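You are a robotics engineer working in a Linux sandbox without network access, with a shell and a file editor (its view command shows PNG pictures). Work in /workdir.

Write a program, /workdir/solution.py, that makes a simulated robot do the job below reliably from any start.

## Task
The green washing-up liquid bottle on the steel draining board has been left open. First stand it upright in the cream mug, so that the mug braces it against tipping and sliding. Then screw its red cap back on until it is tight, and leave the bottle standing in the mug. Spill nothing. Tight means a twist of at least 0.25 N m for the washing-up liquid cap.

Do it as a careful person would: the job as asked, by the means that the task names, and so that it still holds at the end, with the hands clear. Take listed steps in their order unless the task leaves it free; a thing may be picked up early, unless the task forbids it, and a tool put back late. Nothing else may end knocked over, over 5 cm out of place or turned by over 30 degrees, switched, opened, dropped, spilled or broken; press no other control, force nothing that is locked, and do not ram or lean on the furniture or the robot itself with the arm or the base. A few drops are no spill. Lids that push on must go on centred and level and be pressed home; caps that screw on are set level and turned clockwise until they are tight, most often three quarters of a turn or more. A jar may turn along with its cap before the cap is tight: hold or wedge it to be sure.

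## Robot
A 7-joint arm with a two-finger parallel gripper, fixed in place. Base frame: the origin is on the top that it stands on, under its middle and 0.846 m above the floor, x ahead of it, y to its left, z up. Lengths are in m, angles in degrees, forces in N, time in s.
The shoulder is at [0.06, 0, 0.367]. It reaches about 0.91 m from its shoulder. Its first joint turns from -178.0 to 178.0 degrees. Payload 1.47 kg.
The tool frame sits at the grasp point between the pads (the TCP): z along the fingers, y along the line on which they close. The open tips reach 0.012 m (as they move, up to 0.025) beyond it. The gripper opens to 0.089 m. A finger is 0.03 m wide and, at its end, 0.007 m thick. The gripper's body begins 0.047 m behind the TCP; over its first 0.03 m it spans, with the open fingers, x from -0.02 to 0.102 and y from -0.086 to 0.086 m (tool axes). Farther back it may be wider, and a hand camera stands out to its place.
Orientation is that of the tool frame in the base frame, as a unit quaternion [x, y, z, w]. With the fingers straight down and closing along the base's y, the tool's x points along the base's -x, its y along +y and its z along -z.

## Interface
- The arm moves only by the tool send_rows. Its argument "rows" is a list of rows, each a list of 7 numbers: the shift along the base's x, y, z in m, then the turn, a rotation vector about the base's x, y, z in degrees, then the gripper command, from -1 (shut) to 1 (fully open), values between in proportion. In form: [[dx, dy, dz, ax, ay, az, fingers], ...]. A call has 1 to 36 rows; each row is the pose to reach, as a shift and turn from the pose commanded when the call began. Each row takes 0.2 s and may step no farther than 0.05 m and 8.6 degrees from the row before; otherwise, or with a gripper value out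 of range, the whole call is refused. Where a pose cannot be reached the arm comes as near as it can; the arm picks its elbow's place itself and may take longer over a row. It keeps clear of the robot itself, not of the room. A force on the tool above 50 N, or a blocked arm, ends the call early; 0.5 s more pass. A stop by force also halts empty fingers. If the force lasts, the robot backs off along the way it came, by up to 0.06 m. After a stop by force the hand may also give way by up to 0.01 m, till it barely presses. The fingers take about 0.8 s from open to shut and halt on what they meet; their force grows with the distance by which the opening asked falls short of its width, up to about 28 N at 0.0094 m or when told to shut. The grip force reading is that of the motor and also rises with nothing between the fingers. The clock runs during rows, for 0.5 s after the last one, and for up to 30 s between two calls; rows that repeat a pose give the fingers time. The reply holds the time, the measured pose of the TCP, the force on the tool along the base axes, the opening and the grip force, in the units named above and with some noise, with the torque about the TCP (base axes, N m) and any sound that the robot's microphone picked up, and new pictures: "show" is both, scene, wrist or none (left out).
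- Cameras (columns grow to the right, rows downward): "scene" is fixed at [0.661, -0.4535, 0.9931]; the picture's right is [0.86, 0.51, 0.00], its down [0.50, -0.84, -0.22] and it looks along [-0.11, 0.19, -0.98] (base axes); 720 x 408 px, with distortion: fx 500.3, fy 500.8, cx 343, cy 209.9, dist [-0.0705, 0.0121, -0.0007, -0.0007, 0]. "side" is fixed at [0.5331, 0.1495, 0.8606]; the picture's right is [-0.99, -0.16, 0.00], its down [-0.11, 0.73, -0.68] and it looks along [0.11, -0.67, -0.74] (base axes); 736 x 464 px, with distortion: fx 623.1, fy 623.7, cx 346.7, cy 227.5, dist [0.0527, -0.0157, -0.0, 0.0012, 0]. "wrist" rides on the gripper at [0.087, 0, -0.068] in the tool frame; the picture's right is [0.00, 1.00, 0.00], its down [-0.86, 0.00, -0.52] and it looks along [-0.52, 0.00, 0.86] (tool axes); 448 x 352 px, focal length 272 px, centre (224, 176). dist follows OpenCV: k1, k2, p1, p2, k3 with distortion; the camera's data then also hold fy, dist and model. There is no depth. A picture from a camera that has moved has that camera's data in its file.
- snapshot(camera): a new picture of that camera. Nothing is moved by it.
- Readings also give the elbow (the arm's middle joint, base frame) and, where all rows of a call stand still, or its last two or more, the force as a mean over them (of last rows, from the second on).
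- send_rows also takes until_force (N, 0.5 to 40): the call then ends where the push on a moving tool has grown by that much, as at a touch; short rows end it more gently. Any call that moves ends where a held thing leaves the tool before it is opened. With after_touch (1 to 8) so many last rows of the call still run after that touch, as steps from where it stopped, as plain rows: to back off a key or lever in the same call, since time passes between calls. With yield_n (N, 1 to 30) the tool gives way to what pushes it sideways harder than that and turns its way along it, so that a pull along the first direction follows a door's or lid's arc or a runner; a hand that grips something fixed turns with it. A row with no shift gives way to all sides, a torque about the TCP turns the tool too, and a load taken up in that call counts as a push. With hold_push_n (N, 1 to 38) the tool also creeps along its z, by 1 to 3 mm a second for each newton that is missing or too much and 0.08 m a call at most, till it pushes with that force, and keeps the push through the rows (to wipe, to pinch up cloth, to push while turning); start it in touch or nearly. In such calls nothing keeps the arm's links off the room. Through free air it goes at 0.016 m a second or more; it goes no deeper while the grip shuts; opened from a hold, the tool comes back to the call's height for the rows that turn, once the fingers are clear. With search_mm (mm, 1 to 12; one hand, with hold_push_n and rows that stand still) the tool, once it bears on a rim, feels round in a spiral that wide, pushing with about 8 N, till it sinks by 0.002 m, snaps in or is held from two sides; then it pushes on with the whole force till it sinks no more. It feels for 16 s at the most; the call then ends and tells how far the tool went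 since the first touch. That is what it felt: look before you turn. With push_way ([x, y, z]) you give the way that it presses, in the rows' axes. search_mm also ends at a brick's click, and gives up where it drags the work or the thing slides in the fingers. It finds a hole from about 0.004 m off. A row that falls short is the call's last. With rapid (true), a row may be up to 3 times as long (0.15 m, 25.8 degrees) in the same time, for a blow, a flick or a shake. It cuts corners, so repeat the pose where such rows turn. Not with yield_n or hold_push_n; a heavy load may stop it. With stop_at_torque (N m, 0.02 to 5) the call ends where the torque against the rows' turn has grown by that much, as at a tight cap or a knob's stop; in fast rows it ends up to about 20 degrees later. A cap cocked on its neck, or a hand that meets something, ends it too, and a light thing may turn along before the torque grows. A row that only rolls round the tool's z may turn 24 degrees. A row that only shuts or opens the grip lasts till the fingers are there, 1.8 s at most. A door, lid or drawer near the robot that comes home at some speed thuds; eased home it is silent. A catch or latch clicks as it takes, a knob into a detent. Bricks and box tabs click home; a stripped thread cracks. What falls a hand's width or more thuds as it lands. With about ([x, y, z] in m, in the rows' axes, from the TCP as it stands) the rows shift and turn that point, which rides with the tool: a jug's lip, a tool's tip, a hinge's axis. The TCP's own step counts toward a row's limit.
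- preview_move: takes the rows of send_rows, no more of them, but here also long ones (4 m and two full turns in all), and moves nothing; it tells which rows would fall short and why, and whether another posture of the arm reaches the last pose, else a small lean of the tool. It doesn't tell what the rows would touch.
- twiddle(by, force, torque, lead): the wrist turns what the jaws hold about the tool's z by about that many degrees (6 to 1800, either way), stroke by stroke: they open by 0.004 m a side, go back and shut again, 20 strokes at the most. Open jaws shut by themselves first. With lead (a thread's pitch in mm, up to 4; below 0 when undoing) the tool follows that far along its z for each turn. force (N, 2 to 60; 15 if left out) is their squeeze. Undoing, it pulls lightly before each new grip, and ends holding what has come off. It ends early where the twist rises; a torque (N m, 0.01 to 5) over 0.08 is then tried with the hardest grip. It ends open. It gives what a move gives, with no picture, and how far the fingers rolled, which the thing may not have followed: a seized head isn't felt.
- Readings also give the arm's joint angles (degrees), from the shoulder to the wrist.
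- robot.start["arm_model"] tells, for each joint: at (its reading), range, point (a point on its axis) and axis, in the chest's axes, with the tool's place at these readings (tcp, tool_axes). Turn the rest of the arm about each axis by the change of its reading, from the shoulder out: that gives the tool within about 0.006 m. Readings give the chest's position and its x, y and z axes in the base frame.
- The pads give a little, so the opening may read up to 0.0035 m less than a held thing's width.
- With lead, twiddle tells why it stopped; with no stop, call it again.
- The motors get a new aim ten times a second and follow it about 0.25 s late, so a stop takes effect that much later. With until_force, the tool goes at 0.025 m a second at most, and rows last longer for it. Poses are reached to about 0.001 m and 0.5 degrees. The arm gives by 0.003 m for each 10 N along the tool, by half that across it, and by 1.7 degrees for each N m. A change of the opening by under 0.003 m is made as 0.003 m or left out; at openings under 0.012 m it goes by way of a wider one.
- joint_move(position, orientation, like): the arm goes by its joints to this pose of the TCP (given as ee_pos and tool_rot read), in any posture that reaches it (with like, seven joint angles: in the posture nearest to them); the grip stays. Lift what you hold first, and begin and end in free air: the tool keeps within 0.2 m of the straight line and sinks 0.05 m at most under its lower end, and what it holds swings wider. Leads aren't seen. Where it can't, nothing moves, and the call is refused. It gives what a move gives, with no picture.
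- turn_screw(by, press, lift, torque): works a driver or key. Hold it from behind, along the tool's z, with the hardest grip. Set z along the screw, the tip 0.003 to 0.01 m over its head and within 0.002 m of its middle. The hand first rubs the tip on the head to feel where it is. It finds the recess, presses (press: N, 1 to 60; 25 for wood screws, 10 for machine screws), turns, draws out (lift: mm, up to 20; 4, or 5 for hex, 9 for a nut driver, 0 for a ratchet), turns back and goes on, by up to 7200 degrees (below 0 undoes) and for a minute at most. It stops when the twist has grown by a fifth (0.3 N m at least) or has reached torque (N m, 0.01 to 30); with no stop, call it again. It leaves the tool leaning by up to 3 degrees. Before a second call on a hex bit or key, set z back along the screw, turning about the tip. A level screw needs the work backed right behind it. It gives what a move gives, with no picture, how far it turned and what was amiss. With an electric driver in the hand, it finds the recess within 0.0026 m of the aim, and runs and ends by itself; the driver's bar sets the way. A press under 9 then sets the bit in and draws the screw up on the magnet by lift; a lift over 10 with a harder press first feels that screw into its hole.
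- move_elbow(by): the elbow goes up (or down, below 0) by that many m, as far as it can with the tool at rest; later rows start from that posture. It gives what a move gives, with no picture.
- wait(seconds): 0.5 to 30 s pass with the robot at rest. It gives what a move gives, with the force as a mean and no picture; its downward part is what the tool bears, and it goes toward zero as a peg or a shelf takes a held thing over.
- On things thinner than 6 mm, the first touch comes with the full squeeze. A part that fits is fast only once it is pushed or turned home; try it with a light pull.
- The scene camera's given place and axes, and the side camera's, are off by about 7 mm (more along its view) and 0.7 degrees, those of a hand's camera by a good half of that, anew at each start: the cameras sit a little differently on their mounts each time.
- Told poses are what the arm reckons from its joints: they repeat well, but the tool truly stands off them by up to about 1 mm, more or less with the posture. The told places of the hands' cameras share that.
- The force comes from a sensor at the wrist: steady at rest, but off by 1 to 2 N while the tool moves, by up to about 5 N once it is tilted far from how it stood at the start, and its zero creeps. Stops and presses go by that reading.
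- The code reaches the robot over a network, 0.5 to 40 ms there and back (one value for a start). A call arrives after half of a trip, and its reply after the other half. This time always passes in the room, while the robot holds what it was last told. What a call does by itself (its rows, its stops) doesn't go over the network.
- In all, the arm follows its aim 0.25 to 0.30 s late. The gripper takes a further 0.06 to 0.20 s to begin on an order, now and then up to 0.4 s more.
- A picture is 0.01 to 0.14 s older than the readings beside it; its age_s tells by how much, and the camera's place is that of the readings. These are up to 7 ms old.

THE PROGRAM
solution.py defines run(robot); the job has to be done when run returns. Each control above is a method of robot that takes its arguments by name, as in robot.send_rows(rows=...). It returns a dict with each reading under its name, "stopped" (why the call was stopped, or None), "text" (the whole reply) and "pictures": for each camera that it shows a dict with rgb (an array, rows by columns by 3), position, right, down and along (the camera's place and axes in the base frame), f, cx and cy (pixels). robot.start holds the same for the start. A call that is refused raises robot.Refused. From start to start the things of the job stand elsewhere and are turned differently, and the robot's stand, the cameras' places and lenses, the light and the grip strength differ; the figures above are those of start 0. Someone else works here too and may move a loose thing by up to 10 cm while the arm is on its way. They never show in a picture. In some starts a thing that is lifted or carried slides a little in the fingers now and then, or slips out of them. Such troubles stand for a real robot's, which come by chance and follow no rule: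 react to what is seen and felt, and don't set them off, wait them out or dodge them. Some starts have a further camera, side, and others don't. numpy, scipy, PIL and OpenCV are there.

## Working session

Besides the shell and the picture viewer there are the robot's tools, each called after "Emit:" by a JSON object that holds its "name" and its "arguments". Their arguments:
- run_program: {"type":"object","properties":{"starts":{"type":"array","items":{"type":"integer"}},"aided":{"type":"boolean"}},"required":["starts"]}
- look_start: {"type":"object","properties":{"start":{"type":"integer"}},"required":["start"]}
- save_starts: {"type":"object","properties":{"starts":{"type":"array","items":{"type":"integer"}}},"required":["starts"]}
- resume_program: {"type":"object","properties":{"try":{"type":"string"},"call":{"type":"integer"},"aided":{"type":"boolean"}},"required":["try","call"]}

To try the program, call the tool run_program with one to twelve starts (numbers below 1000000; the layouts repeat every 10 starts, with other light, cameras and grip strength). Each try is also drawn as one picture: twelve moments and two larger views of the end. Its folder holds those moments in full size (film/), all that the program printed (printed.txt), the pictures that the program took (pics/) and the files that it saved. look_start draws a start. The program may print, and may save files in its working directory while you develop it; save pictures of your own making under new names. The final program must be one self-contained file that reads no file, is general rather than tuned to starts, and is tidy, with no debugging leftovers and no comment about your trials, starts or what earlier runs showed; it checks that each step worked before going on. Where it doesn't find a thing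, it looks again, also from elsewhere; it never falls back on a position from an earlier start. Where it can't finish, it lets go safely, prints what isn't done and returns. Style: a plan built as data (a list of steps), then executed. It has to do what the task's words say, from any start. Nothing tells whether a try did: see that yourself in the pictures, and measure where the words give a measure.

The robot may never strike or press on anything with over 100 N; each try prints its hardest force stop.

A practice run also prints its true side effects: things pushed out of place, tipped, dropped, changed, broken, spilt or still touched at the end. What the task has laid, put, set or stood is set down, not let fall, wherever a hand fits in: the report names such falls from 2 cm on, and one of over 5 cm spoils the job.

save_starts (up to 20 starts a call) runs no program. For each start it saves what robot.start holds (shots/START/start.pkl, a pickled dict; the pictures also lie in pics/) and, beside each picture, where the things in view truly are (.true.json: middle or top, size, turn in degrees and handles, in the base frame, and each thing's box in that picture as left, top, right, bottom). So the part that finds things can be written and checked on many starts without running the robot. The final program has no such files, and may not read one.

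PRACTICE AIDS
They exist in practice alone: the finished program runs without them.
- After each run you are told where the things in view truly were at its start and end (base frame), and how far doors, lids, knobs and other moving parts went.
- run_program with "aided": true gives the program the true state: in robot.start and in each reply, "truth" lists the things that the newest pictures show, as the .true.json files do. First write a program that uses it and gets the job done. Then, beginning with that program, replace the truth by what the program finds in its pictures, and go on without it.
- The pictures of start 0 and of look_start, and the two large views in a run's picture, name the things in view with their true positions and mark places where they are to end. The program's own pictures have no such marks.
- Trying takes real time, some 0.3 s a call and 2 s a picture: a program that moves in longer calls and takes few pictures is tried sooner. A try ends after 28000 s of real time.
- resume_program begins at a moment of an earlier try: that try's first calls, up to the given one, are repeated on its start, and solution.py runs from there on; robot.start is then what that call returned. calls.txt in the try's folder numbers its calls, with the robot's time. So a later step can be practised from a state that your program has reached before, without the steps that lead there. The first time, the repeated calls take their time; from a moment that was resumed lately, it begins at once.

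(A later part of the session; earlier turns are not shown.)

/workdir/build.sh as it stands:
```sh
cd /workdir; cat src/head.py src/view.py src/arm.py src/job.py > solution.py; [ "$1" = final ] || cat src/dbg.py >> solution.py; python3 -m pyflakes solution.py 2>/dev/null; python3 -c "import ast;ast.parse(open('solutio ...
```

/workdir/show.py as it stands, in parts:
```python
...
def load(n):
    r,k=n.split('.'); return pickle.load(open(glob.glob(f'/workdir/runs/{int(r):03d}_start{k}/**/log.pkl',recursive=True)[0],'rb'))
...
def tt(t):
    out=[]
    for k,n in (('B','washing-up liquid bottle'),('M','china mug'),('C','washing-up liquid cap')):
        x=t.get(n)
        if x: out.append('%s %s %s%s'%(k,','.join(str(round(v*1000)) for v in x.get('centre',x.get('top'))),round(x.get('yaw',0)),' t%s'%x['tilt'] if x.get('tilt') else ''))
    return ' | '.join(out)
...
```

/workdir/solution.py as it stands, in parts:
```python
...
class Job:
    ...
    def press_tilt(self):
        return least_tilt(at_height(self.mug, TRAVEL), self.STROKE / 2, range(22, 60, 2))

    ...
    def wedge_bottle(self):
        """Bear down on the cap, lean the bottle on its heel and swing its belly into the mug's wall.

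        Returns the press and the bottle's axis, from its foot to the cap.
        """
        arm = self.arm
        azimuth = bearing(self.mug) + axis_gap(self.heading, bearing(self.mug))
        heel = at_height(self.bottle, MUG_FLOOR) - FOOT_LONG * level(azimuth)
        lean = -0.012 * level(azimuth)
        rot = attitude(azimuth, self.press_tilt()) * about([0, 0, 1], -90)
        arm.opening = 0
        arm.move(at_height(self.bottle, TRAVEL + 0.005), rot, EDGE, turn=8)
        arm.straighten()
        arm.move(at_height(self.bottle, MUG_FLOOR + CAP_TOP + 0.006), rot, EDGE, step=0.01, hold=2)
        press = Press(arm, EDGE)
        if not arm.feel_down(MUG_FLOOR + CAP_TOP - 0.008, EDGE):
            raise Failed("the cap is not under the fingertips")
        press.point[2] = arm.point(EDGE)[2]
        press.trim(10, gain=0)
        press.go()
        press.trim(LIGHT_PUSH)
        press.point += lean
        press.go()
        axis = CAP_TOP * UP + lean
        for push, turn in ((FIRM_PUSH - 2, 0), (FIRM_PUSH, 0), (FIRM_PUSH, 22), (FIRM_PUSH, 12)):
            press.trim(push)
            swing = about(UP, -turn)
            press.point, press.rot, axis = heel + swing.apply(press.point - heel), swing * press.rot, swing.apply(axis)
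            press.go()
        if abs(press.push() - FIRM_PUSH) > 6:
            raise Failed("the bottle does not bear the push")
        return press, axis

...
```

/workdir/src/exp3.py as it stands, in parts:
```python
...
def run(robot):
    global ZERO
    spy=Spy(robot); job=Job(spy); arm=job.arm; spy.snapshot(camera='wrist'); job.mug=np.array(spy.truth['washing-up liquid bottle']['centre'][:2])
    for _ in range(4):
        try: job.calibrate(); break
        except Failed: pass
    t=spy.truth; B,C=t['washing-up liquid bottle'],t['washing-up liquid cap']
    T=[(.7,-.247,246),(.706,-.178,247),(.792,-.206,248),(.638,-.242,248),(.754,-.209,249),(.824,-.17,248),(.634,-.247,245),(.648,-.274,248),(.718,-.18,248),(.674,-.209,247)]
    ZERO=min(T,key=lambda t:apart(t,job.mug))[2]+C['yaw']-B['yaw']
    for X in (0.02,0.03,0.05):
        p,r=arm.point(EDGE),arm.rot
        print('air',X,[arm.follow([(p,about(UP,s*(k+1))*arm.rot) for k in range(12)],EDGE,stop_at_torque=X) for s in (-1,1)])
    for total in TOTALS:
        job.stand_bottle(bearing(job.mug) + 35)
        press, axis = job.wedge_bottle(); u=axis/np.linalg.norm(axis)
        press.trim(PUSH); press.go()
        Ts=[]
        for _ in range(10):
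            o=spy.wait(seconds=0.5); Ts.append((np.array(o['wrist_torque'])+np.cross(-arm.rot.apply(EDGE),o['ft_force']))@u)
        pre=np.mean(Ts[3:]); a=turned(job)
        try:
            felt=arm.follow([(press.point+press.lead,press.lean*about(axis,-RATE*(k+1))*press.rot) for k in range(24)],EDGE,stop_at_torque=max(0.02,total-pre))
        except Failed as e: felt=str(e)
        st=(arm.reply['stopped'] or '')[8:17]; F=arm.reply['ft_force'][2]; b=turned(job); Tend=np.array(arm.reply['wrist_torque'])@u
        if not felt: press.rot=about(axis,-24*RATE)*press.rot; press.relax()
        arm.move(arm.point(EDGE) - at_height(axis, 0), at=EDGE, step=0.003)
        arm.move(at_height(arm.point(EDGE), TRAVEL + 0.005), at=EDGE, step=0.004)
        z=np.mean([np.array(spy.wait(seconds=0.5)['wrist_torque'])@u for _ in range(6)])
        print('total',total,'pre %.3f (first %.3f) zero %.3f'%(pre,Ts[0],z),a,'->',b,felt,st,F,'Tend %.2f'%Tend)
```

Emit:
{"name": "run_program", "arguments": {"starts": [1666,1444,20310,20421,20532,20643,20754,20865,20976,21087,21198,21209]}}

```text
start 1666: the program ran to its end; ended at 257 s after 138 calls; force stops 0; side effects: none; picture: runs/078_start1666/film.png
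truly, at the start (base frame, m): washing-up liquid bottle middle [0.795, -0.409, 0.143], turned 156.0 degrees; china mug top [0.634, -0.247, 0.059], turned -67.0 degrees; mug middle [0.641, -0.263, 0.099], turned -67.0 degrees; washing-up liquid cap middle [0.594, -0.368, 0.06], turned 135.0 degrees
truly, at the end (base frame, m): washing-up liquid bottle middle [0.632, -0.252, 0.15], turned -3.0 degrees; washing-up liquid cap middle [0.632, -0.252, 0.237], turned 99.0 degrees; mug middle [0.641, -0.264, 0.099], turned -67.0 degrees
truly, parts that move: cold tap spout turns from 0 (shut) to 60 (open) degrees: 0 at the start, 0 to 0 on the way, 0 at the end; cold tap lever turns from 0 (shut) to 60 (open) degrees: -0 at the start, -0 to -0 on the way, -0 at the end
Could not pick up the bottle: stopped in row 5: the held thing left the tool; the commanded pose is now the measured one
The bottle stands in the mug with its cap tight.

start 1444: the program ran to its end; ended at 211 s after 111 calls; force stops 0; side effects: none; picture: runs/078_start1444/film.png
truly, at the start (base frame, m): washing-up liquid bottle middle [0.742, -0.437, 0.143], turned 58.0 degrees; china mug top [0.754, -0.209, 0.059], turned 145.0 degrees
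truly, at the end (base frame, m): washing-up liquid bottle middle [0.749, -0.221, 0.15], turned -31.0 degrees; washing-up liquid cap middle [0.749, -0.221, 0.237], turned 83.0 degrees; mug middle [0.742, -0.199, 0.099], turned 133.0 degrees
truly, parts that move: cold tap spout turns from 0 (shut) to 60 (open) degrees: 0 at the start, 0 to 0 on the way, 0 at the end; pedal bin lid turns from 0 (shut) to 75 (open) degrees: -0 at the start, -0 to -0 on the way, -0 at the end
The bottle stands in the mug with its cap tight.

start 20310: the program ran to its end; ended at 255 s after 135 calls; force stops 0; side effects: none; picture: runs/078_start20310/film.png
truly, at the start (base frame, m): washing-up liquid bottle middle [0.733, -0.46, 0.143], turned -173.0 degrees; china mug top [0.7, -0.247, 0.059], turned -152.0 degrees
truly, at the end (base frame, m): washing-up liquid bottle middle [0.698, -0.26, 0.15], turned -11.0 degrees; washing-up liquid cap middle [0.698, -0.26, 0.237], turned 117.0 degrees; mug middle [0.684, -0.257, 0.099], turned -161.0 degrees
The bottle stands in the mug with its cap tight.

start 20421: the program ran to its end; ended at 247 s after 128 calls; force stops 0; side effects: none; picture: runs/078_start20421/film.png
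truly, at the start (base frame, m): washing-up liquid bottle middle [0.757, -0.431, 0.143], turned -177.0 degrees; china mug top [0.706, -0.178, 0.059], turned 69.0 degrees
truly, at the end (base frame, m): washing-up liquid bottle middle [0.705, -0.189, 0.15], turned -1.0 degrees; washing-up liquid cap middle [0.705, -0.189, 0.237], turned 128.0 degrees; mug middle [0.714, -0.165, 0.099], turned 63.0 degrees
The bottle stands in the mug with its cap tight.

start 20532: the program ran to its end; ended at 197 s after 104 calls; force stops 0; side effects: none; picture: runs/078_start20532/film.png
truly, at the start (base frame, m): washing-up liquid bottle middle [0.614, -0.235, 0.143], turned 144.0 degrees; china mug top [0.792, -0.206, 0.059], turned -179.0 degrees; washing-up liquid cap middle [0.594, -0.368, 0.06], turned 135.0 degrees
truly, at the end (base frame, m): washing-up liquid bottle middle [0.789, -0.222, 0.15], turned -24.0 degrees; washing-up liquid cap middle [0.789, -0.222, 0.237], turned 100.0 degrees; mug middle [0.776, -0.208, 0.099], turned 167.0 degrees
The bottle stands in the mug with its cap tight.

start 20643: the program ran to its end; ended at 218 s after 113 calls; force stops 0; side effects: none; picture: runs/078_start20643/film.png
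truly, at the start (base frame, m): washing-up liquid bottle middle [0.811, -0.323, 0.143], turned 90.0 degrees; china mug top [0.638, -0.242, 0.059], turned 166.0 degrees
truly, at the end (base frame, m): washing-up liquid bottle middle [0.633, -0.258, 0.15], turned -35.0 degrees; washing-up liquid cap middle [0.633, -0.258, 0.237], turned 85.0 degrees; mug middle [0.624, -0.24, 0.099], turned 148.0 degrees
truly, parts that move: cold tap spout turns from 0 (shut) to 60 (open) degrees: 0 at the start, 0 to 0 on the way, 0 at the end; cold tap lever turns from 0 (shut) to 60 (open) degrees: -0 at the start, -0 to -0 on the way, -0 at the end
The bottle stands in the mug with its cap tight.

start 20754: the program ran to its end; ended at 218 s after 113 calls; force stops 0; side effects: none; picture: runs/078_start20754/film.png
truly, at the start (base frame, m): washing-up liquid bottle middle [0.742, -0.437, 0.143], turned 58.0 degrees; china mug top [0.754, -0.209, 0.059], turned 145.0 degrees
truly, at the end (base frame, m): washing-up liquid bottle middle [0.749, -0.223, 0.15], turned -34.0 degrees; washing-up liquid cap middle [0.749, -0.223, 0.237], turned 82.0 degrees; mug middle [0.743, -0.201, 0.099], turned 131.0 degrees
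truly, parts that move: cold tap spout turns from 0 (shut) to 60 (open) degrees: 0 at the start, 0 to 0 on the way, 0 at the end
The bottle stands in the mug with its cap tight.

start 20865: the program ran to its end; ended at 206 s after 105 calls; force stops 0; side effects: none; picture: runs/078_start20865/film.png
truly, at the start (base frame, m): washing-up liquid bottle middle [0.66, -0.39, 0.143], turned 26.0 degrees; china mug top [0.824, -0.17, 0.059], turned -44.0 degrees; washing-up liquid cap middle [0.629, -0.332, 0.06], turned 135.0 degrees
truly, at the end (base frame, m): washing-up liquid bottle middle [0.823, -0.188, 0.15], turned 158.0 degrees; washing-up liquid cap middle [0.823, -0.188, 0.237], turned 96.0 degrees; mug middle [0.835, -0.194, 0.099], turned -64.0 degrees
truly, parts that move: cold tap spout turns from 0 (shut) to 60 (open) degrees: 0 at the start, 0 to 0 on the way, 0 at the end; cold tap lever turns from 0 (shut) to 60 (open) degrees: -0 at the start, -0 to -0 on the way, -0 at the end
The bottle stands in the mug with its cap tight.

start 20976: the program ran to its end; ended at 251 s after 129 calls; force stops 0; side effects: none; picture: runs/078_start20976/film.png
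truly, at the start (base frame, m): washing-up liquid bottle middle [0.795, -0.409, 0.143], turned 156.0 degrees; china mug top [0.634, -0.247, 0.059], turned -67.0 degrees; mug middle [0.641, -0.263, 0.099], turned -67.0 degrees; washing-up liquid cap middle [0.594, -0.368, 0.06], turned 135.0 degrees
truly, at the end (base frame, m): washing-up liquid bottle middle [0.631, -0.253, 0.15], turned -9.0 degrees; washing-up liquid cap middle [0.631, -0.253, 0.237], turned 80.0 degrees; mug middle [0.64, -0.265, 0.099], turned -69.0 degrees
truly, parts that move: cold tap spout turns from 0 (shut) to 60 (open) degrees: 0 at the start, 0 to 0 on the way, 0 at the end; cold tap lever turns from 0 (shut) to 60 (open) degrees: -0 at the start, -0 to -0 on the way, -0 at the end
The bottle stands in the mug with its cap tight.

start 21087: the program ran to its end; ended at 259 s after 136 calls; force stops 0; side effects: none; picture: runs/078_start21087/film.png
truly, at the start (base frame, m): washing-up liquid bottle middle [0.648, -0.507, 0.143], turned 50.0 degrees; china mug top [0.648, -0.274, 0.059], turned 74.0 degrees; mug middle [0.652, -0.257, 0.099], turned 74.0 degrees; washing-up liquid cap middle [0.594, -0.368, 0.06], turned 135.0 degrees
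truly, at the end (base frame, m): washing-up liquid bottle middle [0.645, -0.285, 0.15], turned -11.0 degrees; china mug top [0.648, -0.278, 0.059], turned 66.0 degrees; washing-up liquid cap middle [0.645, -0.285, 0.237], turned 63.0 degrees; mug middle [0.655, -0.262, 0.099], turned 66.0 degrees
truly, parts that move: pedal bin lid turns from 0 (shut) to 75 (open) degrees: -0 at the start, -0 to -0 on the way, -0 at the end
The bottle stands in the mug with its cap tight.

start 21198: the program ran to its end; ended at 233 s after 126 calls; force stops 0; side effects: none; picture: runs/078_start21198/film.png
truly, at the start (base frame, m): washing-up liquid bottle middle [0.641, -0.24, 0.143], turned 11.0 degrees; china mug top [0.718, -0.18, 0.059], turned 31.0 degrees
truly, at the end (base frame, m): washing-up liquid bottle middle [0.717, -0.189, 0.15], turned -178.0 degrees; washing-up liquid cap middle [0.717, -0.189, 0.237], turned 127.0 degrees; mug middle [0.734, -0.174, 0.099], turned 27.0 degrees
truly, parts that move: pedal bin lid turns from 0 (shut) to 75 (open) degrees: -0 at the start, -0 to -0 on the way, -0 at the end
The bottle stands in the mug with its cap tight.

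start 21209: the program ran to its end; ended at 272 s after 144 calls; force stops 0; side effects: none; picture: runs/078_start21209/film.png
truly, at the start (base frame, m): washing-up liquid bottle middle [0.707, -0.379, 0.143], turned -109.0 degrees; china mug top [0.674, -0.209, 0.059], turned 108.0 degrees
truly, at the end (base frame, m): washing-up liquid bottle middle [0.672, -0.217, 0.15], turned 175.0 degrees; china mug top [0.674, -0.211, 0.059], turned 103.0 degrees; washing-up liquid cap middle [0.672, -0.217, 0.237], turned 115.0 degrees; mug middle [0.67, -0.193, 0.099], turned 103.0 degrees
The bottle stands in the mug with its cap tight.
```

```bash
cd /workdir && cp solution.py sol_078.py && sh build.sh
```

```text
913 solution.py
```

Emit:
{"name": "run_program", "arguments": {"starts": [20421,1111,21198,20976,21209,20532], "aided": true}}

```text
start 20421: the program ran to its end; ended at 245 s after 129 calls; force stops 0; side effects: none; picture: runs/079_start20421/film.png
truly, at the start (base frame, m): washing-up liquid bottle middle [0.757, -0.431, 0.143], turned -177.0 degrees; china mug top [0.706, -0.178, 0.059], turned 69.0 degrees
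truly, at the end (base frame, m): washing-up liquid bottle middle [0.705, -0.189, 0.15], turned 0.0 degrees; washing-up liquid cap middle [0.705, -0.189, 0.237], turned 122.0 degrees; mug middle [0.714, -0.165, 0.099], turned 63.0 degrees
The bottle stands in the mug with its cap tight.

start 1111: the program ran to its end; ended at 251 s after 133 calls; force stops 0; side effects: none; picture: runs/079_start1111/film.png
truly, at the start (base frame, m): washing-up liquid bottle middle [0.757, -0.431, 0.143], turned -177.0 degrees; china mug top [0.706, -0.178, 0.059], turned 69.0 degrees; washing-up liquid cap middle [0.594, -0.368, 0.06], turned 135.0 degrees; mug middle [0.712, -0.161, 0.099], turned 69.0 degrees
truly, at the end (base frame, m): washing-up liquid bottle middle [0.705, -0.188, 0.15], turned 2.0 degrees; washing-up liquid cap middle [0.705, -0.188, 0.237], turned 127.0 degrees; mug middle [0.714, -0.164, 0.099], turned 65.0 degrees
The bottle stands in the mug with its cap tight.

start 21198: the program ran to its end; ended at 260 s after 145 calls; force stops 0; side effects: none; picture: runs/079_start21198/film.png
truly, at the start (base frame, m): washing-up liquid bottle middle [0.641, -0.24, 0.143], turned 11.0 degrees; china mug top [0.718, -0.18, 0.059], turned 31.0 degrees
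truly, at the end (base frame, m): washing-up liquid bottle middle [0.716, -0.191, 0.15], turned 176.0 degrees; washing-up liquid cap middle [0.716, -0.191, 0.237], turned 121.0 degrees; mug middle [0.734, -0.174, 0.099], turned 27.0 degrees
truly, parts that move: pedal bin lid turns from 0 (shut) to 75 (open) degrees: -0 at the start, -0 to -0 on the way, -0 at the end
The bottle stands in the mug with its cap tight.

start 20976: the program ran to its end; ended at 291 s after 153 calls; force stops 0; side effects: none; picture: runs/079_start20976/film.png
truly, at the start (base frame, m): washing-up liquid bottle middle [0.795, -0.409, 0.143], turned 156.0 degrees; china mug top [0.634, -0.247, 0.059], turned -67.0 degrees; mug middle [0.641, -0.263, 0.099], turned -67.0 degrees; washing-up liquid cap middle [0.594, -0.368, 0.06], turned 135.0 degrees
truly, at the end (base frame, m): washing-up liquid bottle middle [0.631, -0.255, 0.15], turned -14.0 degrees; washing-up liquid cap middle [0.631, -0.255, 0.237], turned 89.0 degrees; mug middle [0.639, -0.267, 0.099], turned -74.0 degrees
truly, parts that move: cold tap spout turns from 0 (shut) to 60 (open) degrees: 0 at the start, 0 to 0 on the way, 0 at the end; cold tap lever turns from 0 (shut) to 60 (open) degrees: -0 at the start, -0 to -0 on the way, -0 at the end
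The bottle stands in the mug with its cap tight.

start 21209: the program ran to its end; ended at 257 s after 135 calls; force stops 0; side effects: none; picture: runs/079_start21209/film.png
truly, at the start (base frame, m): washing-up liquid bottle middle [0.707, -0.379, 0.143], turned -109.0 degrees; china mug top [0.674, -0.209, 0.059], turned 108.0 degrees
truly, at the end (base frame, m): washing-up liquid bottle middle [0.672, -0.217, 0.15], turned 174.0 degrees; china mug top [0.674, -0.21, 0.059], turned 104.0 degrees; washing-up liquid cap middle [0.672, -0.217, 0.237], turned 114.0 degrees; mug middle [0.67, -0.193, 0.099], turned 104.0 degrees
The bottle stands in the mug with its cap tight.

start 20532: the program ran to its end; ended at 197 s after 104 calls; force stops 0; side effects: none; picture: runs/079_start20532/film.png
truly, at the start (base frame, m): washing-up liquid bottle middle [0.614, -0.235, 0.143], turned 144.0 degrees; china mug top [0.792, -0.206, 0.059], turned -179.0 degrees; washing-up liquid cap middle [0.594, -0.368, 0.06], turned 135.0 degrees
truly, at the end (base frame, m): washing-up liquid bottle middle [0.788, -0.222, 0.15], turned -25.0 degrees; washing-up liquid cap middle [0.788, -0.222, 0.237], turned 97.0 degrees; mug middle [0.775, -0.208, 0.099], turned 167.0 degrees
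The bottle stands in the mug with its cap tight.
```

```bash
cd /workdir && python3 rounds.py 79; python3 cop.py 79; sh build.sh final
```

```text
79.1111 [105] off -0.3,-0.9 jamB-25 252>268 B-7 M-4 F24.7>24.0 
      [129] off -0.3,-0.9 jamB-25 268>268 B9 M0 F25.4>2.8 stopped in row 4: the torque g
79.20421 [100] off -2.2,-0.3 jamB-25 251>268 B-8 M-5 F24.7>23.7 
      [125] off -0.7,-1.9 jamB-25 269>269 B6 M0 F23.3>2.6 stopped in row 5: the torque g
79.20532 [98] off -2.2,-0.3 jamB-27 252>270 B-17 M-14 F24.7>25.2 
79.20976 [115] off -0.6,2.2 jamB-31 251>271 B-5 M-2 F24.7>26.0 
      [149] off -0.8,1.2 jamB-30 271>271 B5 M-5 F24.6>2.6 stopped in row 4: the torque g
79.21198 [108] off -1.9,0.7 jamB-27 252>267 B-6 M-3 F25.6>23.3 
      [141] off -1.9,0.7 jamB-27 266>267 B3 M-1 F24.6>2.1 stopped in row 5: the torque g
79.21209 [107] off -2.2,-0.4 jamB-25 251>265 B-6 M-4 F24.9>23.5 
      [131] off -1.7,1.5 jamB-30 265>265 B9 M0 F25.2>3.5 stopped in row 4: the torque g
79.1111 105 cop   2.9   3.8   4.1  -0.9 cap -0.1 -2.3 tilt 22 xz 0.0 hand -45 cap -23 w0.0 
79.1111 129 cop   3.0   3.3   4.3   -   cap 0.2 -1.4 tilt 22 xz 0.0 hand -7 cap 9 w0.0 in row 4:
79.20421 100 cop  -1.1   1.8   5.8   2.3 cap -0.4 -2.1 tilt 22 xz 0.1 hand -44 cap -25 w0.0 
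79.20421 125 cop  -0.0  -0.6   2.2   -   cap 0.7 -1.0 tilt 22 xz -0.1 hand -8 cap 6 w0.0 in row 5:
79.20532 98 cop  -0.7   3.9   7.4   3.9 cap 0.5 -2.4 tilt 28 xz 0.1 hand -45 cap -35 w0.0 
79.20976 115 cop   4.0  -1.3  -0.1  -1.5 cap 0.1 -3.0 tilt 22 xz -0.2 hand -45 cap -25 w0.0 
79.20976 149 cop   3.5   2.6   2.6   -   cap 0.4 -2.9 tilt 22 xz -0.0 hand -4 cap 5 w0.0 in row 4:
79.21198 108 cop   5.1   1.2   6.8   4.9 cap 1.0 -2.4 tilt 22 xz 0.2 hand -45 cap -21 w0.0 
79.21198 141 cop   3.2   2.3   7.1   -   cap 1.3 -1.9 tilt 22 xz -0.1 hand -12 cap 2 w0.0 in row 5:
79.21209 107 cop   1.1  -0.6   5.4  10.9 cap 1.8 -2.9 tilt 22 xz 0.2 hand -45 cap -20 w0.0 
79.21209 131 cop   1.0  -0.1   4.1   -   cap 1.6 -3.0 tilt 22 xz 0.0 hand -4 cap 9 w0.0 in row 4:
887 solution.py
```

```bash
cd /workdir && python3 - <<'EOF'
from show import *
L=load('69.56'); print([(i,tt(e['truth'])) for i,e in enumerate(L) if e['who'][:1]==['screw_cap'] and e['o'].get('pictures')])
EOF
sh build.sh; cat src/exp3.py >> solution.py; echo "TOTALS=(0.05,0.07,0.09,0.11,0.14); PUSH=30; RATE=1.0" >> solution.py; sed -i 's/^EDGE = .*/EDGE = np.array([0.0, 0.009, 0.025])/; s/arm.opening = 0$/arm.opening = 0.018/; s/range(22, 60, 2)/range(14, 60, 2)/; s/(FIRM_PUSH, 22), (FIRM_PUSH, 12)/(FIRM_PUSH, 0)/; s/        job.stand_bottle(bearing(job.mug) + 35)/        job.look_in_mug(True); job.heading=bearing(job.mug)+10/; s/lean = -0.012 \*/lean = 0.0 */; s/max(0.02,total-pre)/total/; s/for X in (0.02,0.03,0.05)/for X in ()/' solution.py
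```

```text
[(43, 'B 636,-246,150 158 | M 634,-247,59 -67 | C 636,-246,240 170'), (54, 'B 636,-246,150 157 | M 634,-247,59 -67 | C 636,-246,239 86'), (65, 'B 634,-246,150 157 | M 634,-247,59 -67 | C 634,-246,238 2'), (76, 'B 634,-246,150 153 | M 634,-247,59 -67 | C 634,-246,237 -82'), (87, 'B 634,-248,150 70 | M 634,-247,59 -67 | C 634,-248,237 -167')]
913 solution.py
```

Emit:
{"name": "resume_program", "arguments": {"try": "069_start56", "call": 54, "aided": true}}

```text
start 56: the program crashed; ended at 195 s after 46 calls; force stops 0; side effects: dish soap/cap is still touched; picture: runs/080_start56/film.png
truly, at the start (base frame, m): washing-up liquid bottle middle [0.795, -0.409, 0.143], turned 156.0 degrees; china mug top [0.634, -0.247, 0.059], turned -67.0 degrees
truly, at the end (base frame, m): washing-up liquid bottle middle [0.637, -0.246, 0.15], turned 156.0 degrees; china mug top [0.634, -0.247, 0.059], turned -67.0 degrees; washing-up liquid cap middle [0.637, -0.246, 0.239], turned 62.0 degrees; mug middle [0.641, -0.263, 0.099], turned -67.0 degrees
truly, parts that move: cold tap lever turns from 0 (shut) to 60 (open) degrees: -0 at the start, -0 to -0 on the way, -0 at the end; cold tap spout turns from 0 (shut) to 60 (open) degrees: 0 at the start, 0 to 0 on the way, 0 at the end; pedal bin lid turns from 0 (shut) to 75 (open) degrees: -0 at the start, -0 to -0 on the way, -0 at the end
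total 0.05 pre -0.058 (first -0.066) zero -0.050 248 B157 M-67 -> 271 B156 M-67 False  28.6 Tend -0.12
Traceback (most recent call last):
  File "solution.py", line 932, in run
    press, axis = job.wedge_bottle(); u=axis/np.linalg.norm(axis)
                  ~~~~~~~~~~~~~~~~^^
  File "solution.py", line 664, in wedge_bottle
    press.go()
    ~~~~~~~~^^
  File "solution.py", line 449, in go
    self.arm.move(self.point + self.lead, self.lean * self.rot, self.at, step=0.004, hold=hold)
    ~~~~~~~~~~~~~^^^^^^^^^^^^^^^^^^^^^^^^^^^^^^^^^^^^^^^^^^^^^^^^^^^^^^^^^^^^^^^^^^^^^^^^^^^^^^
  File "solution.py", line 372, in move
    return self.follow(poses, at, **options)
           ~~~~~~~~~~~^^^^^^^^^^^^^^^^^^^^^^
  File "solution.py", line 359, in follow
    raise Failed(stopped)
<run_path>.Failed: stopped in row 3: the held thing left the tool; the commanded pose is now the measured one
```

```bash
cd /workdir && sh build.sh final
```

```text
887 solution.py
```

```bash
cd /workdir && cmp solution.py sol_078.py && echo same
```

```text
same
```

Emit:
{"name": "run_program", "arguments": {"starts": [304150,415261,526372,637483,748594,859605,960716,171827,282938,393049,504153,615265]}}

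```text
start 304150: the program ran to its end; ended at 255 s after 135 calls; force stops 0; side effects: none; picture: runs/081_start304150/film.png
truly, at the start (base frame, m): washing-up liquid bottle middle [0.733, -0.46, 0.143], turned -173.0 degrees; china mug top [0.7, -0.247, 0.059], turned -152.0 degrees
truly, at the end (base frame, m): washing-up liquid bottle middle [0.697, -0.256, 0.15], turned -7.0 degrees; washing-up liquid cap middle [0.697, -0.256, 0.237], turned 117.0 degrees; mug middle [0.683, -0.257, 0.099], turned -157.0 degrees
The bottle stands in the mug with its cap tight.

start 415261: the program ran to its end; ended at 332 s after 180 calls; force stops 0; side effects: none; picture: runs/081_start415261/film.png
truly, at the start (base frame, m): washing-up liquid bottle middle [0.757, -0.431, 0.143], turned -177.0 degrees; china mug top [0.706, -0.178, 0.059], turned 69.0 degrees; mug middle [0.712, -0.161, 0.099], turned 69.0 degrees
truly, at the end (base frame, m): washing-up liquid bottle middle [0.704, -0.188, 0.15], turned -7.0 degrees; china mug top [0.706, -0.18, 0.059], turned 63.0 degrees; washing-up liquid cap middle [0.704, -0.188, 0.237], turned 119.0 degrees; mug middle [0.714, -0.164, 0.099], turned 63.0 degrees
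The bottle stands in the mug with its cap tight.

start 526372: the program ran to its end; ended at 202 s after 102 calls; force stops 0; side effects: none; picture: runs/081_start526372/film.png
truly, at the start (base frame, m): washing-up liquid bottle middle [0.614, -0.235, 0.143], turned 144.0 degrees; china mug top [0.792, -0.206, 0.059], turned -179.0 degrees
truly, at the end (base frame, m): washing-up liquid bottle middle [0.789, -0.221, 0.15], turned -21.0 degrees; washing-up liquid cap middle [0.789, -0.221, 0.237], turned 108.0 degrees; mug middle [0.775, -0.208, 0.099], turned 170.0 degrees
The bottle stands in the mug with its cap tight.

start 637483: the program ran to its end; ended at 226 s after 116 calls; force stops 0; side effects: none; picture: runs/081_start637483/film.png
truly, at the start (base frame, m): washing-up liquid bottle middle [0.811, -0.323, 0.143], turned 90.0 degrees; china mug top [0.638, -0.242, 0.059], turned 166.0 degrees; mug middle [0.62, -0.237, 0.099], turned 166.0 degrees; washing-up liquid cap middle [0.594, -0.368, 0.06], turned 135.0 degrees
truly, at the end (base frame, m): washing-up liquid bottle middle [0.634, -0.256, 0.15], turned -27.0 degrees; washing-up liquid cap middle [0.634, -0.256, 0.237], turned 93.0 degrees; mug middle [0.622, -0.239, 0.099], turned 153.0 degrees
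truly, parts that move: cold tap spout turns from 0 (shut) to 60 (open) degrees: 0 at the start, 0 to 0 on the way, 0 at the end; cold tap lever turns from 0 (shut) to 60 (open) degrees: -0 at the start, -0 to -0 on the way, -0 at the end
The bottle stands in the mug with its cap tight.

start 748594: the program ran to its end; ended at 269 s after 142 calls; force stops 0; side effects: none; picture: runs/081_start748594/film.png
truly, at the start (base frame, m): washing-up liquid bottle middle [0.742, -0.437, 0.143], turned 58.0 degrees; china mug top [0.754, -0.209, 0.059], turned 145.0 degrees
truly, at the end (base frame, m): washing-up liquid bottle middle [0.752, -0.221, 0.15], turned -9.0 degrees; china mug top [0.755, -0.214, 0.059], turned 132.0 degrees; washing-up liquid cap middle [0.752, -0.221, 0.237], turned 112.0 degrees; mug middle [0.743, -0.201, 0.099], turned 132.0 degrees
truly, parts that move: cold tap spout turns from 0 (shut) to 60 (open) degrees: 0 at the start, 0 to 0 on the way, 0 at the end; pedal bin lid turns from 0 (shut) to 75 (open) degrees: -0 at the start, -0 to -0 on the way, -0 at the end
The bottle stands in the mug with its cap tight.

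start 859605: the program ran to its end; ended at 205 s after 106 calls; force stops 0; side effects: none; picture: runs/081_start859605/film.png
truly, at the start (base frame, m): washing-up liquid bottle middle [0.66, -0.39, 0.143], turned 26.0 degrees; china mug top [0.824, -0.17, 0.059], turned -44.0 degrees
truly, at the end (base frame, m): washing-up liquid bottle middle [0.821, -0.188, 0.15], turned 154.0 degrees; washing-up liquid cap middle [0.821, -0.188, 0.237], turned 92.0 degrees; mug middle [0.833, -0.195, 0.099], turned -65.0 degrees
truly, parts that move: cold tap spout turns from 0 (shut) to 60 (open) degrees: 0 at the start, 0 to 0 on the way, 0 at the end; cold tap lever turns from 0 (shut) to 60 (open) degrees: -0 at the start, -0 to -0 on the way, -0 at the end; pedal bin lid turns from 0 (shut) to 75 (open) degrees: -0 at the start, -0 to -0 on the way, -0 at the end
The bottle stands in the mug with its cap tight.

start 960716: the program ran to its end; ended at 246 s after 130 calls; force stops 0; side effects: none; picture: runs/081_start960716/film.png
truly, at the start (base frame, m): washing-up liquid bottle middle [0.795, -0.409, 0.143], turned 156.0 degrees; china mug top [0.634, -0.247, 0.059], turned -67.0 degrees
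truly, at the end (base frame, m): washing-up liquid bottle middle [0.632, -0.254, 0.15], turned -7.0 degrees; washing-up liquid cap middle [0.632, -0.254, 0.237], turned 84.0 degrees; mug middle [0.641, -0.264, 0.099], turned -67.0 degrees
truly, parts that move: cold tap lever turns from 0 (shut) to 60 (open) degrees: -0 at the start, -0 to -0 on the way, -0 at the end; cold tap spout turns from 0 (shut) to 60 (open) degrees: 0 at the start, 0 to 0 on the way, 0 at the end
The bottle stands in the mug with its cap tight.

start 171827: the program ran to its end; ended at 261 s after 140 calls; force stops 0; side effects: none; picture: runs/081_start171827/film.png
truly, at the start (base frame, m): washing-up liquid bottle middle [0.648, -0.507, 0.143], turned 50.0 degrees; china mug top [0.648, -0.274, 0.059], turned 74.0 degrees
truly, at the end (base frame, m): washing-up liquid bottle middle [0.645, -0.283, 0.15], turned 169.0 degrees; china mug top [0.648, -0.276, 0.059], turned 70.0 degrees; washing-up liquid cap middle [0.645, -0.283, 0.237], turned 67.0 degrees; mug middle [0.654, -0.259, 0.099], turned 70.0 degrees
truly, parts that move: pedal bin lid turns from 0 (shut) to 75 (open) degrees: -0 at the start, -0 to -0 on the way, -0 at the end
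The bottle stands in the mug with its cap tight.

start 282938: the program ran to its end; ended at 242 s after 128 calls; force stops 0; side effects: none; picture: runs/081_start282938/film.png
truly, at the start (base frame, m): washing-up liquid bottle middle [0.641, -0.24, 0.143], turned 11.0 degrees; china mug top [0.718, -0.18, 0.059], turned 31.0 degrees
truly, at the end (base frame, m): washing-up liquid bottle middle [0.716, -0.194, 0.15], turned 165.0 degrees; washing-up liquid cap middle [0.716, -0.194, 0.237], turned 107.0 degrees; mug middle [0.735, -0.177, 0.099], turned 22.0 degrees
truly, parts that move: pedal bin lid turns from 0 (shut) to 75 (open) degrees: -0 at the start, -0 to -0 on the way, -0 at the end
The bottle stands in the mug with its cap tight.

start 393049: the program ran to its end; ended at 251 s after 134 calls; force stops 0; side effects: none; picture: runs/081_start393049/film.png
truly, at the start (base frame, m): washing-up liquid bottle middle [0.707, -0.379, 0.143], turned -109.0 degrees; china mug top [0.674, -0.209, 0.059], turned 108.0 degrees
truly, at the end (base frame, m): washing-up liquid bottle middle [0.671, -0.222, 0.15], turned 161.0 degrees; washing-up liquid cap middle [0.671, -0.222, 0.237], turned 100.0 degrees; mug middle [0.671, -0.195, 0.099], turned 99.0 degrees
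The bottle stands in the mug with its cap tight.

start 504153: the program ran to its end; ended at 261 s after 137 calls; force stops 0; side effects: none; picture: runs/081_start504153/film.png
truly, at the start (base frame, m): washing-up liquid bottle middle [0.811, -0.323, 0.143], turned 90.0 degrees; china mug top [0.638, -0.242, 0.059], turned 166.0 degrees; mug middle [0.62, -0.237, 0.099], turned 166.0 degrees; washing-up liquid cap middle [0.594, -0.368, 0.06], turned 135.0 degrees
truly, at the end (base frame, m): washing-up liquid bottle middle [0.636, -0.254, 0.15], turned -11.0 degrees; washing-up liquid cap middle [0.636, -0.254, 0.237], turned 114.0 degrees; mug middle [0.621, -0.238, 0.099], turned 160.0 degrees
truly, parts that move: cold tap spout turns from 0 (shut) to 60 (open) degrees: 0 at the start, 0 to 0 on the way, 0 at the end; cold tap lever turns from 0 (shut) to 60 (open) degrees: -0 at the start, -0 to -0 on the way, -0 at the end
The bottle stands in the mug with its cap tight.

start 615265: the program ran to its end; ended at 207 s after 105 calls; force stops 0; side effects: none; picture: runs/081_start615265/film.png
truly, at the start (base frame, m): washing-up liquid bottle middle [0.66, -0.39, 0.143], turned 26.0 degrees; china mug top [0.824, -0.17, 0.059], turned -44.0 degrees
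truly, at the end (base frame, m): washing-up liquid bottle middle [0.823, -0.185, 0.15], turned 161.0 degrees; washing-up liquid cap middle [0.823, -0.185, 0.237], turned 96.0 degrees; mug middle [0.836, -0.189, 0.099], turned -55.0 degrees
truly, parts that move: cold tap spout turns from 0 (shut) to 60 (open) degrees: 0 at the start, 0 to 0 on the way, 0 at the end; cold tap lever turns from 0 (shut) to 60 (open) degrees: -0 at the start, -0 to -0 on the way, -0 at the end
The bottle stands in the mug with its cap tight.
```

```bash
cd /workdir && cmp solution.py sol_078.py && echo same && wc -l solution.py && ls runs | tail -30 && python -c "import ast;ast.parse(open('solution.py').read());print('ok')"
```

```text
same
887 solution.py
078_start1666
078_start20310
078_start20421
078_start20532
078_start20643
078_start20754
078_start20865
078_start20976
078_start21087
078_start21198
078_start21209
079_start1111
079_start20421
079_start20532
079_start20976
079_start21198
079_start21209
080_start56
081_start171827
081_start282938
081_start304150
081_start393049
081_start415261
081_start504153
081_start526372
081_start615265
081_start637483
081_start748594
081_start859605
081_start960716
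ok
```

View /workdir/runs/081_start415261/film.png

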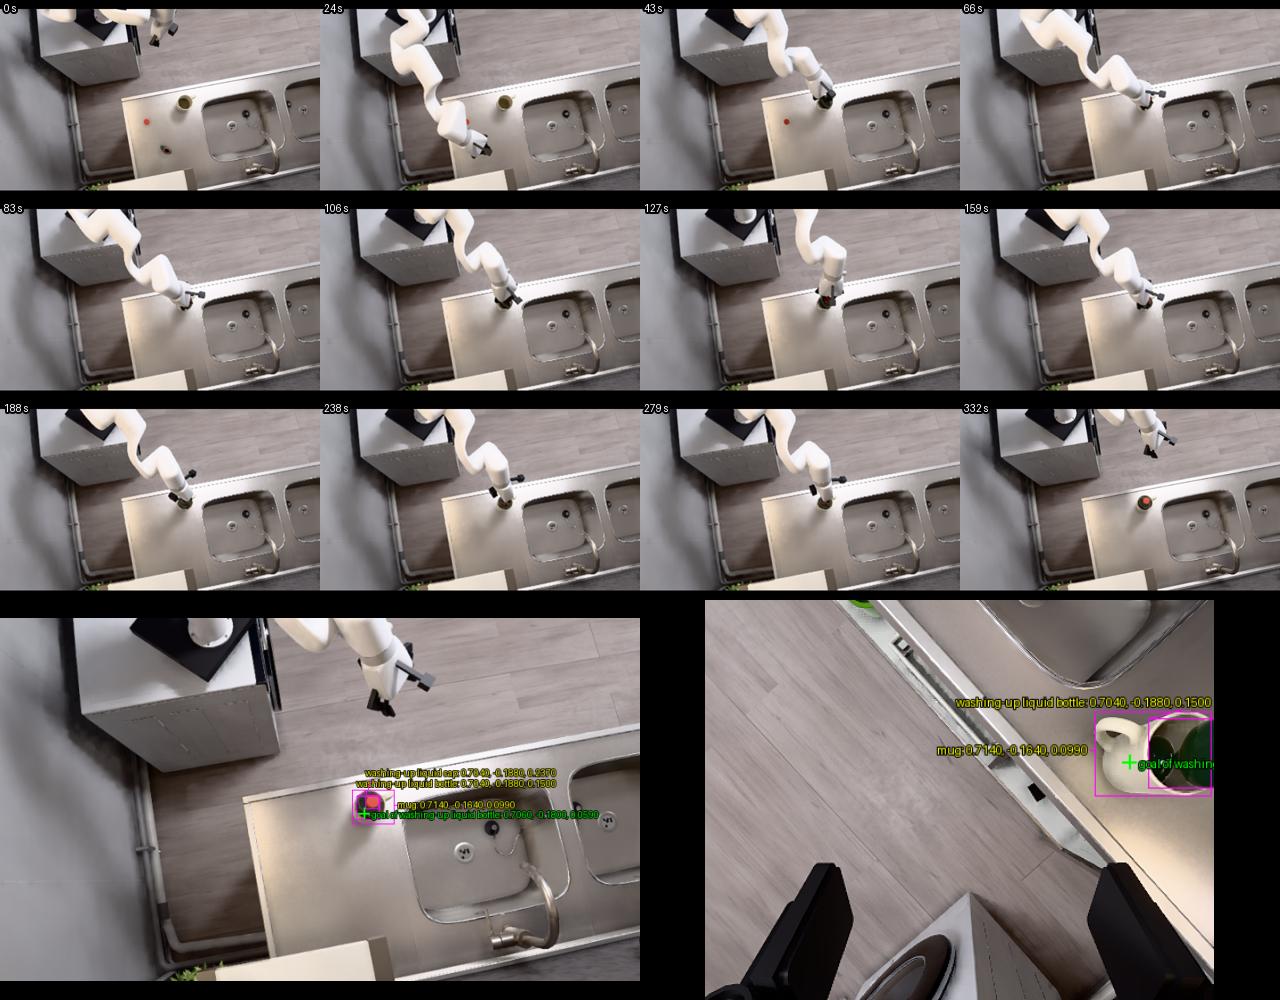

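```bash
cd /workdir && for d in runs/078_* runs/081_*; do echo "== $d"; tail -n 8 $d/printed.txt; done
```

```text
== runs/078_start1444
The bottle stands in the mug with its cap tight.
== runs/078_start1666
Could not pick up the bottle: stopped in row 5: the held thing left the tool; the commanded pose is now the measured one
The bottle stands in the mug with its cap tight.
== runs/078_start20310
The bottle stands in the mug with its cap tight.
== runs/078_start20421
The bottle stands in the mug with its cap tight.
== runs/078_start20532
The bottle stands in the mug with its cap tight.
== runs/078_start20643
The bottle stands in the mug with its cap tight.
== runs/078_start20754
The bottle stands in the mug with its cap tight.
== runs/078_start20865
The bottle stands in the mug with its cap tight.
== runs/078_start20976
The bottle stands in the mug with its cap tight.
== runs/078_start21087
The bottle stands in the mug with its cap tight.
== runs/078_start21198
The bottle stands in the mug with its cap tight.
== runs/078_start21209
The bottle stands in the mug with its cap tight.
== runs/081_start171827
The bottle stands in the mug with its cap tight.
== runs/081_start282938
The bottle stands in the mug with its cap tight.
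== runs/081_start304150
The bottle stands in the mug with its cap tight.
== runs/081_start393049
The bottle stands in the mug with its cap tight.
== runs/081_start415261
The bottle stands in the mug with its cap tight.
== runs/081_start504153
The bottle stands in the mug with its cap tight.
== runs/081_start526372
The bottle stands in the mug with its cap tight.
== runs/081_start615265
The bottle stands in the mug with its cap tight.
== runs/081_start637483
The bottle stands in the mug with its cap tight.
== runs/081_start748594
The bottle stands in the mug with its cap tight.
== runs/081_start859605
The bottle stands in the mug with its cap tight.
== runs/081_start960716
The bottle stands in the mug with its cap tight.
```

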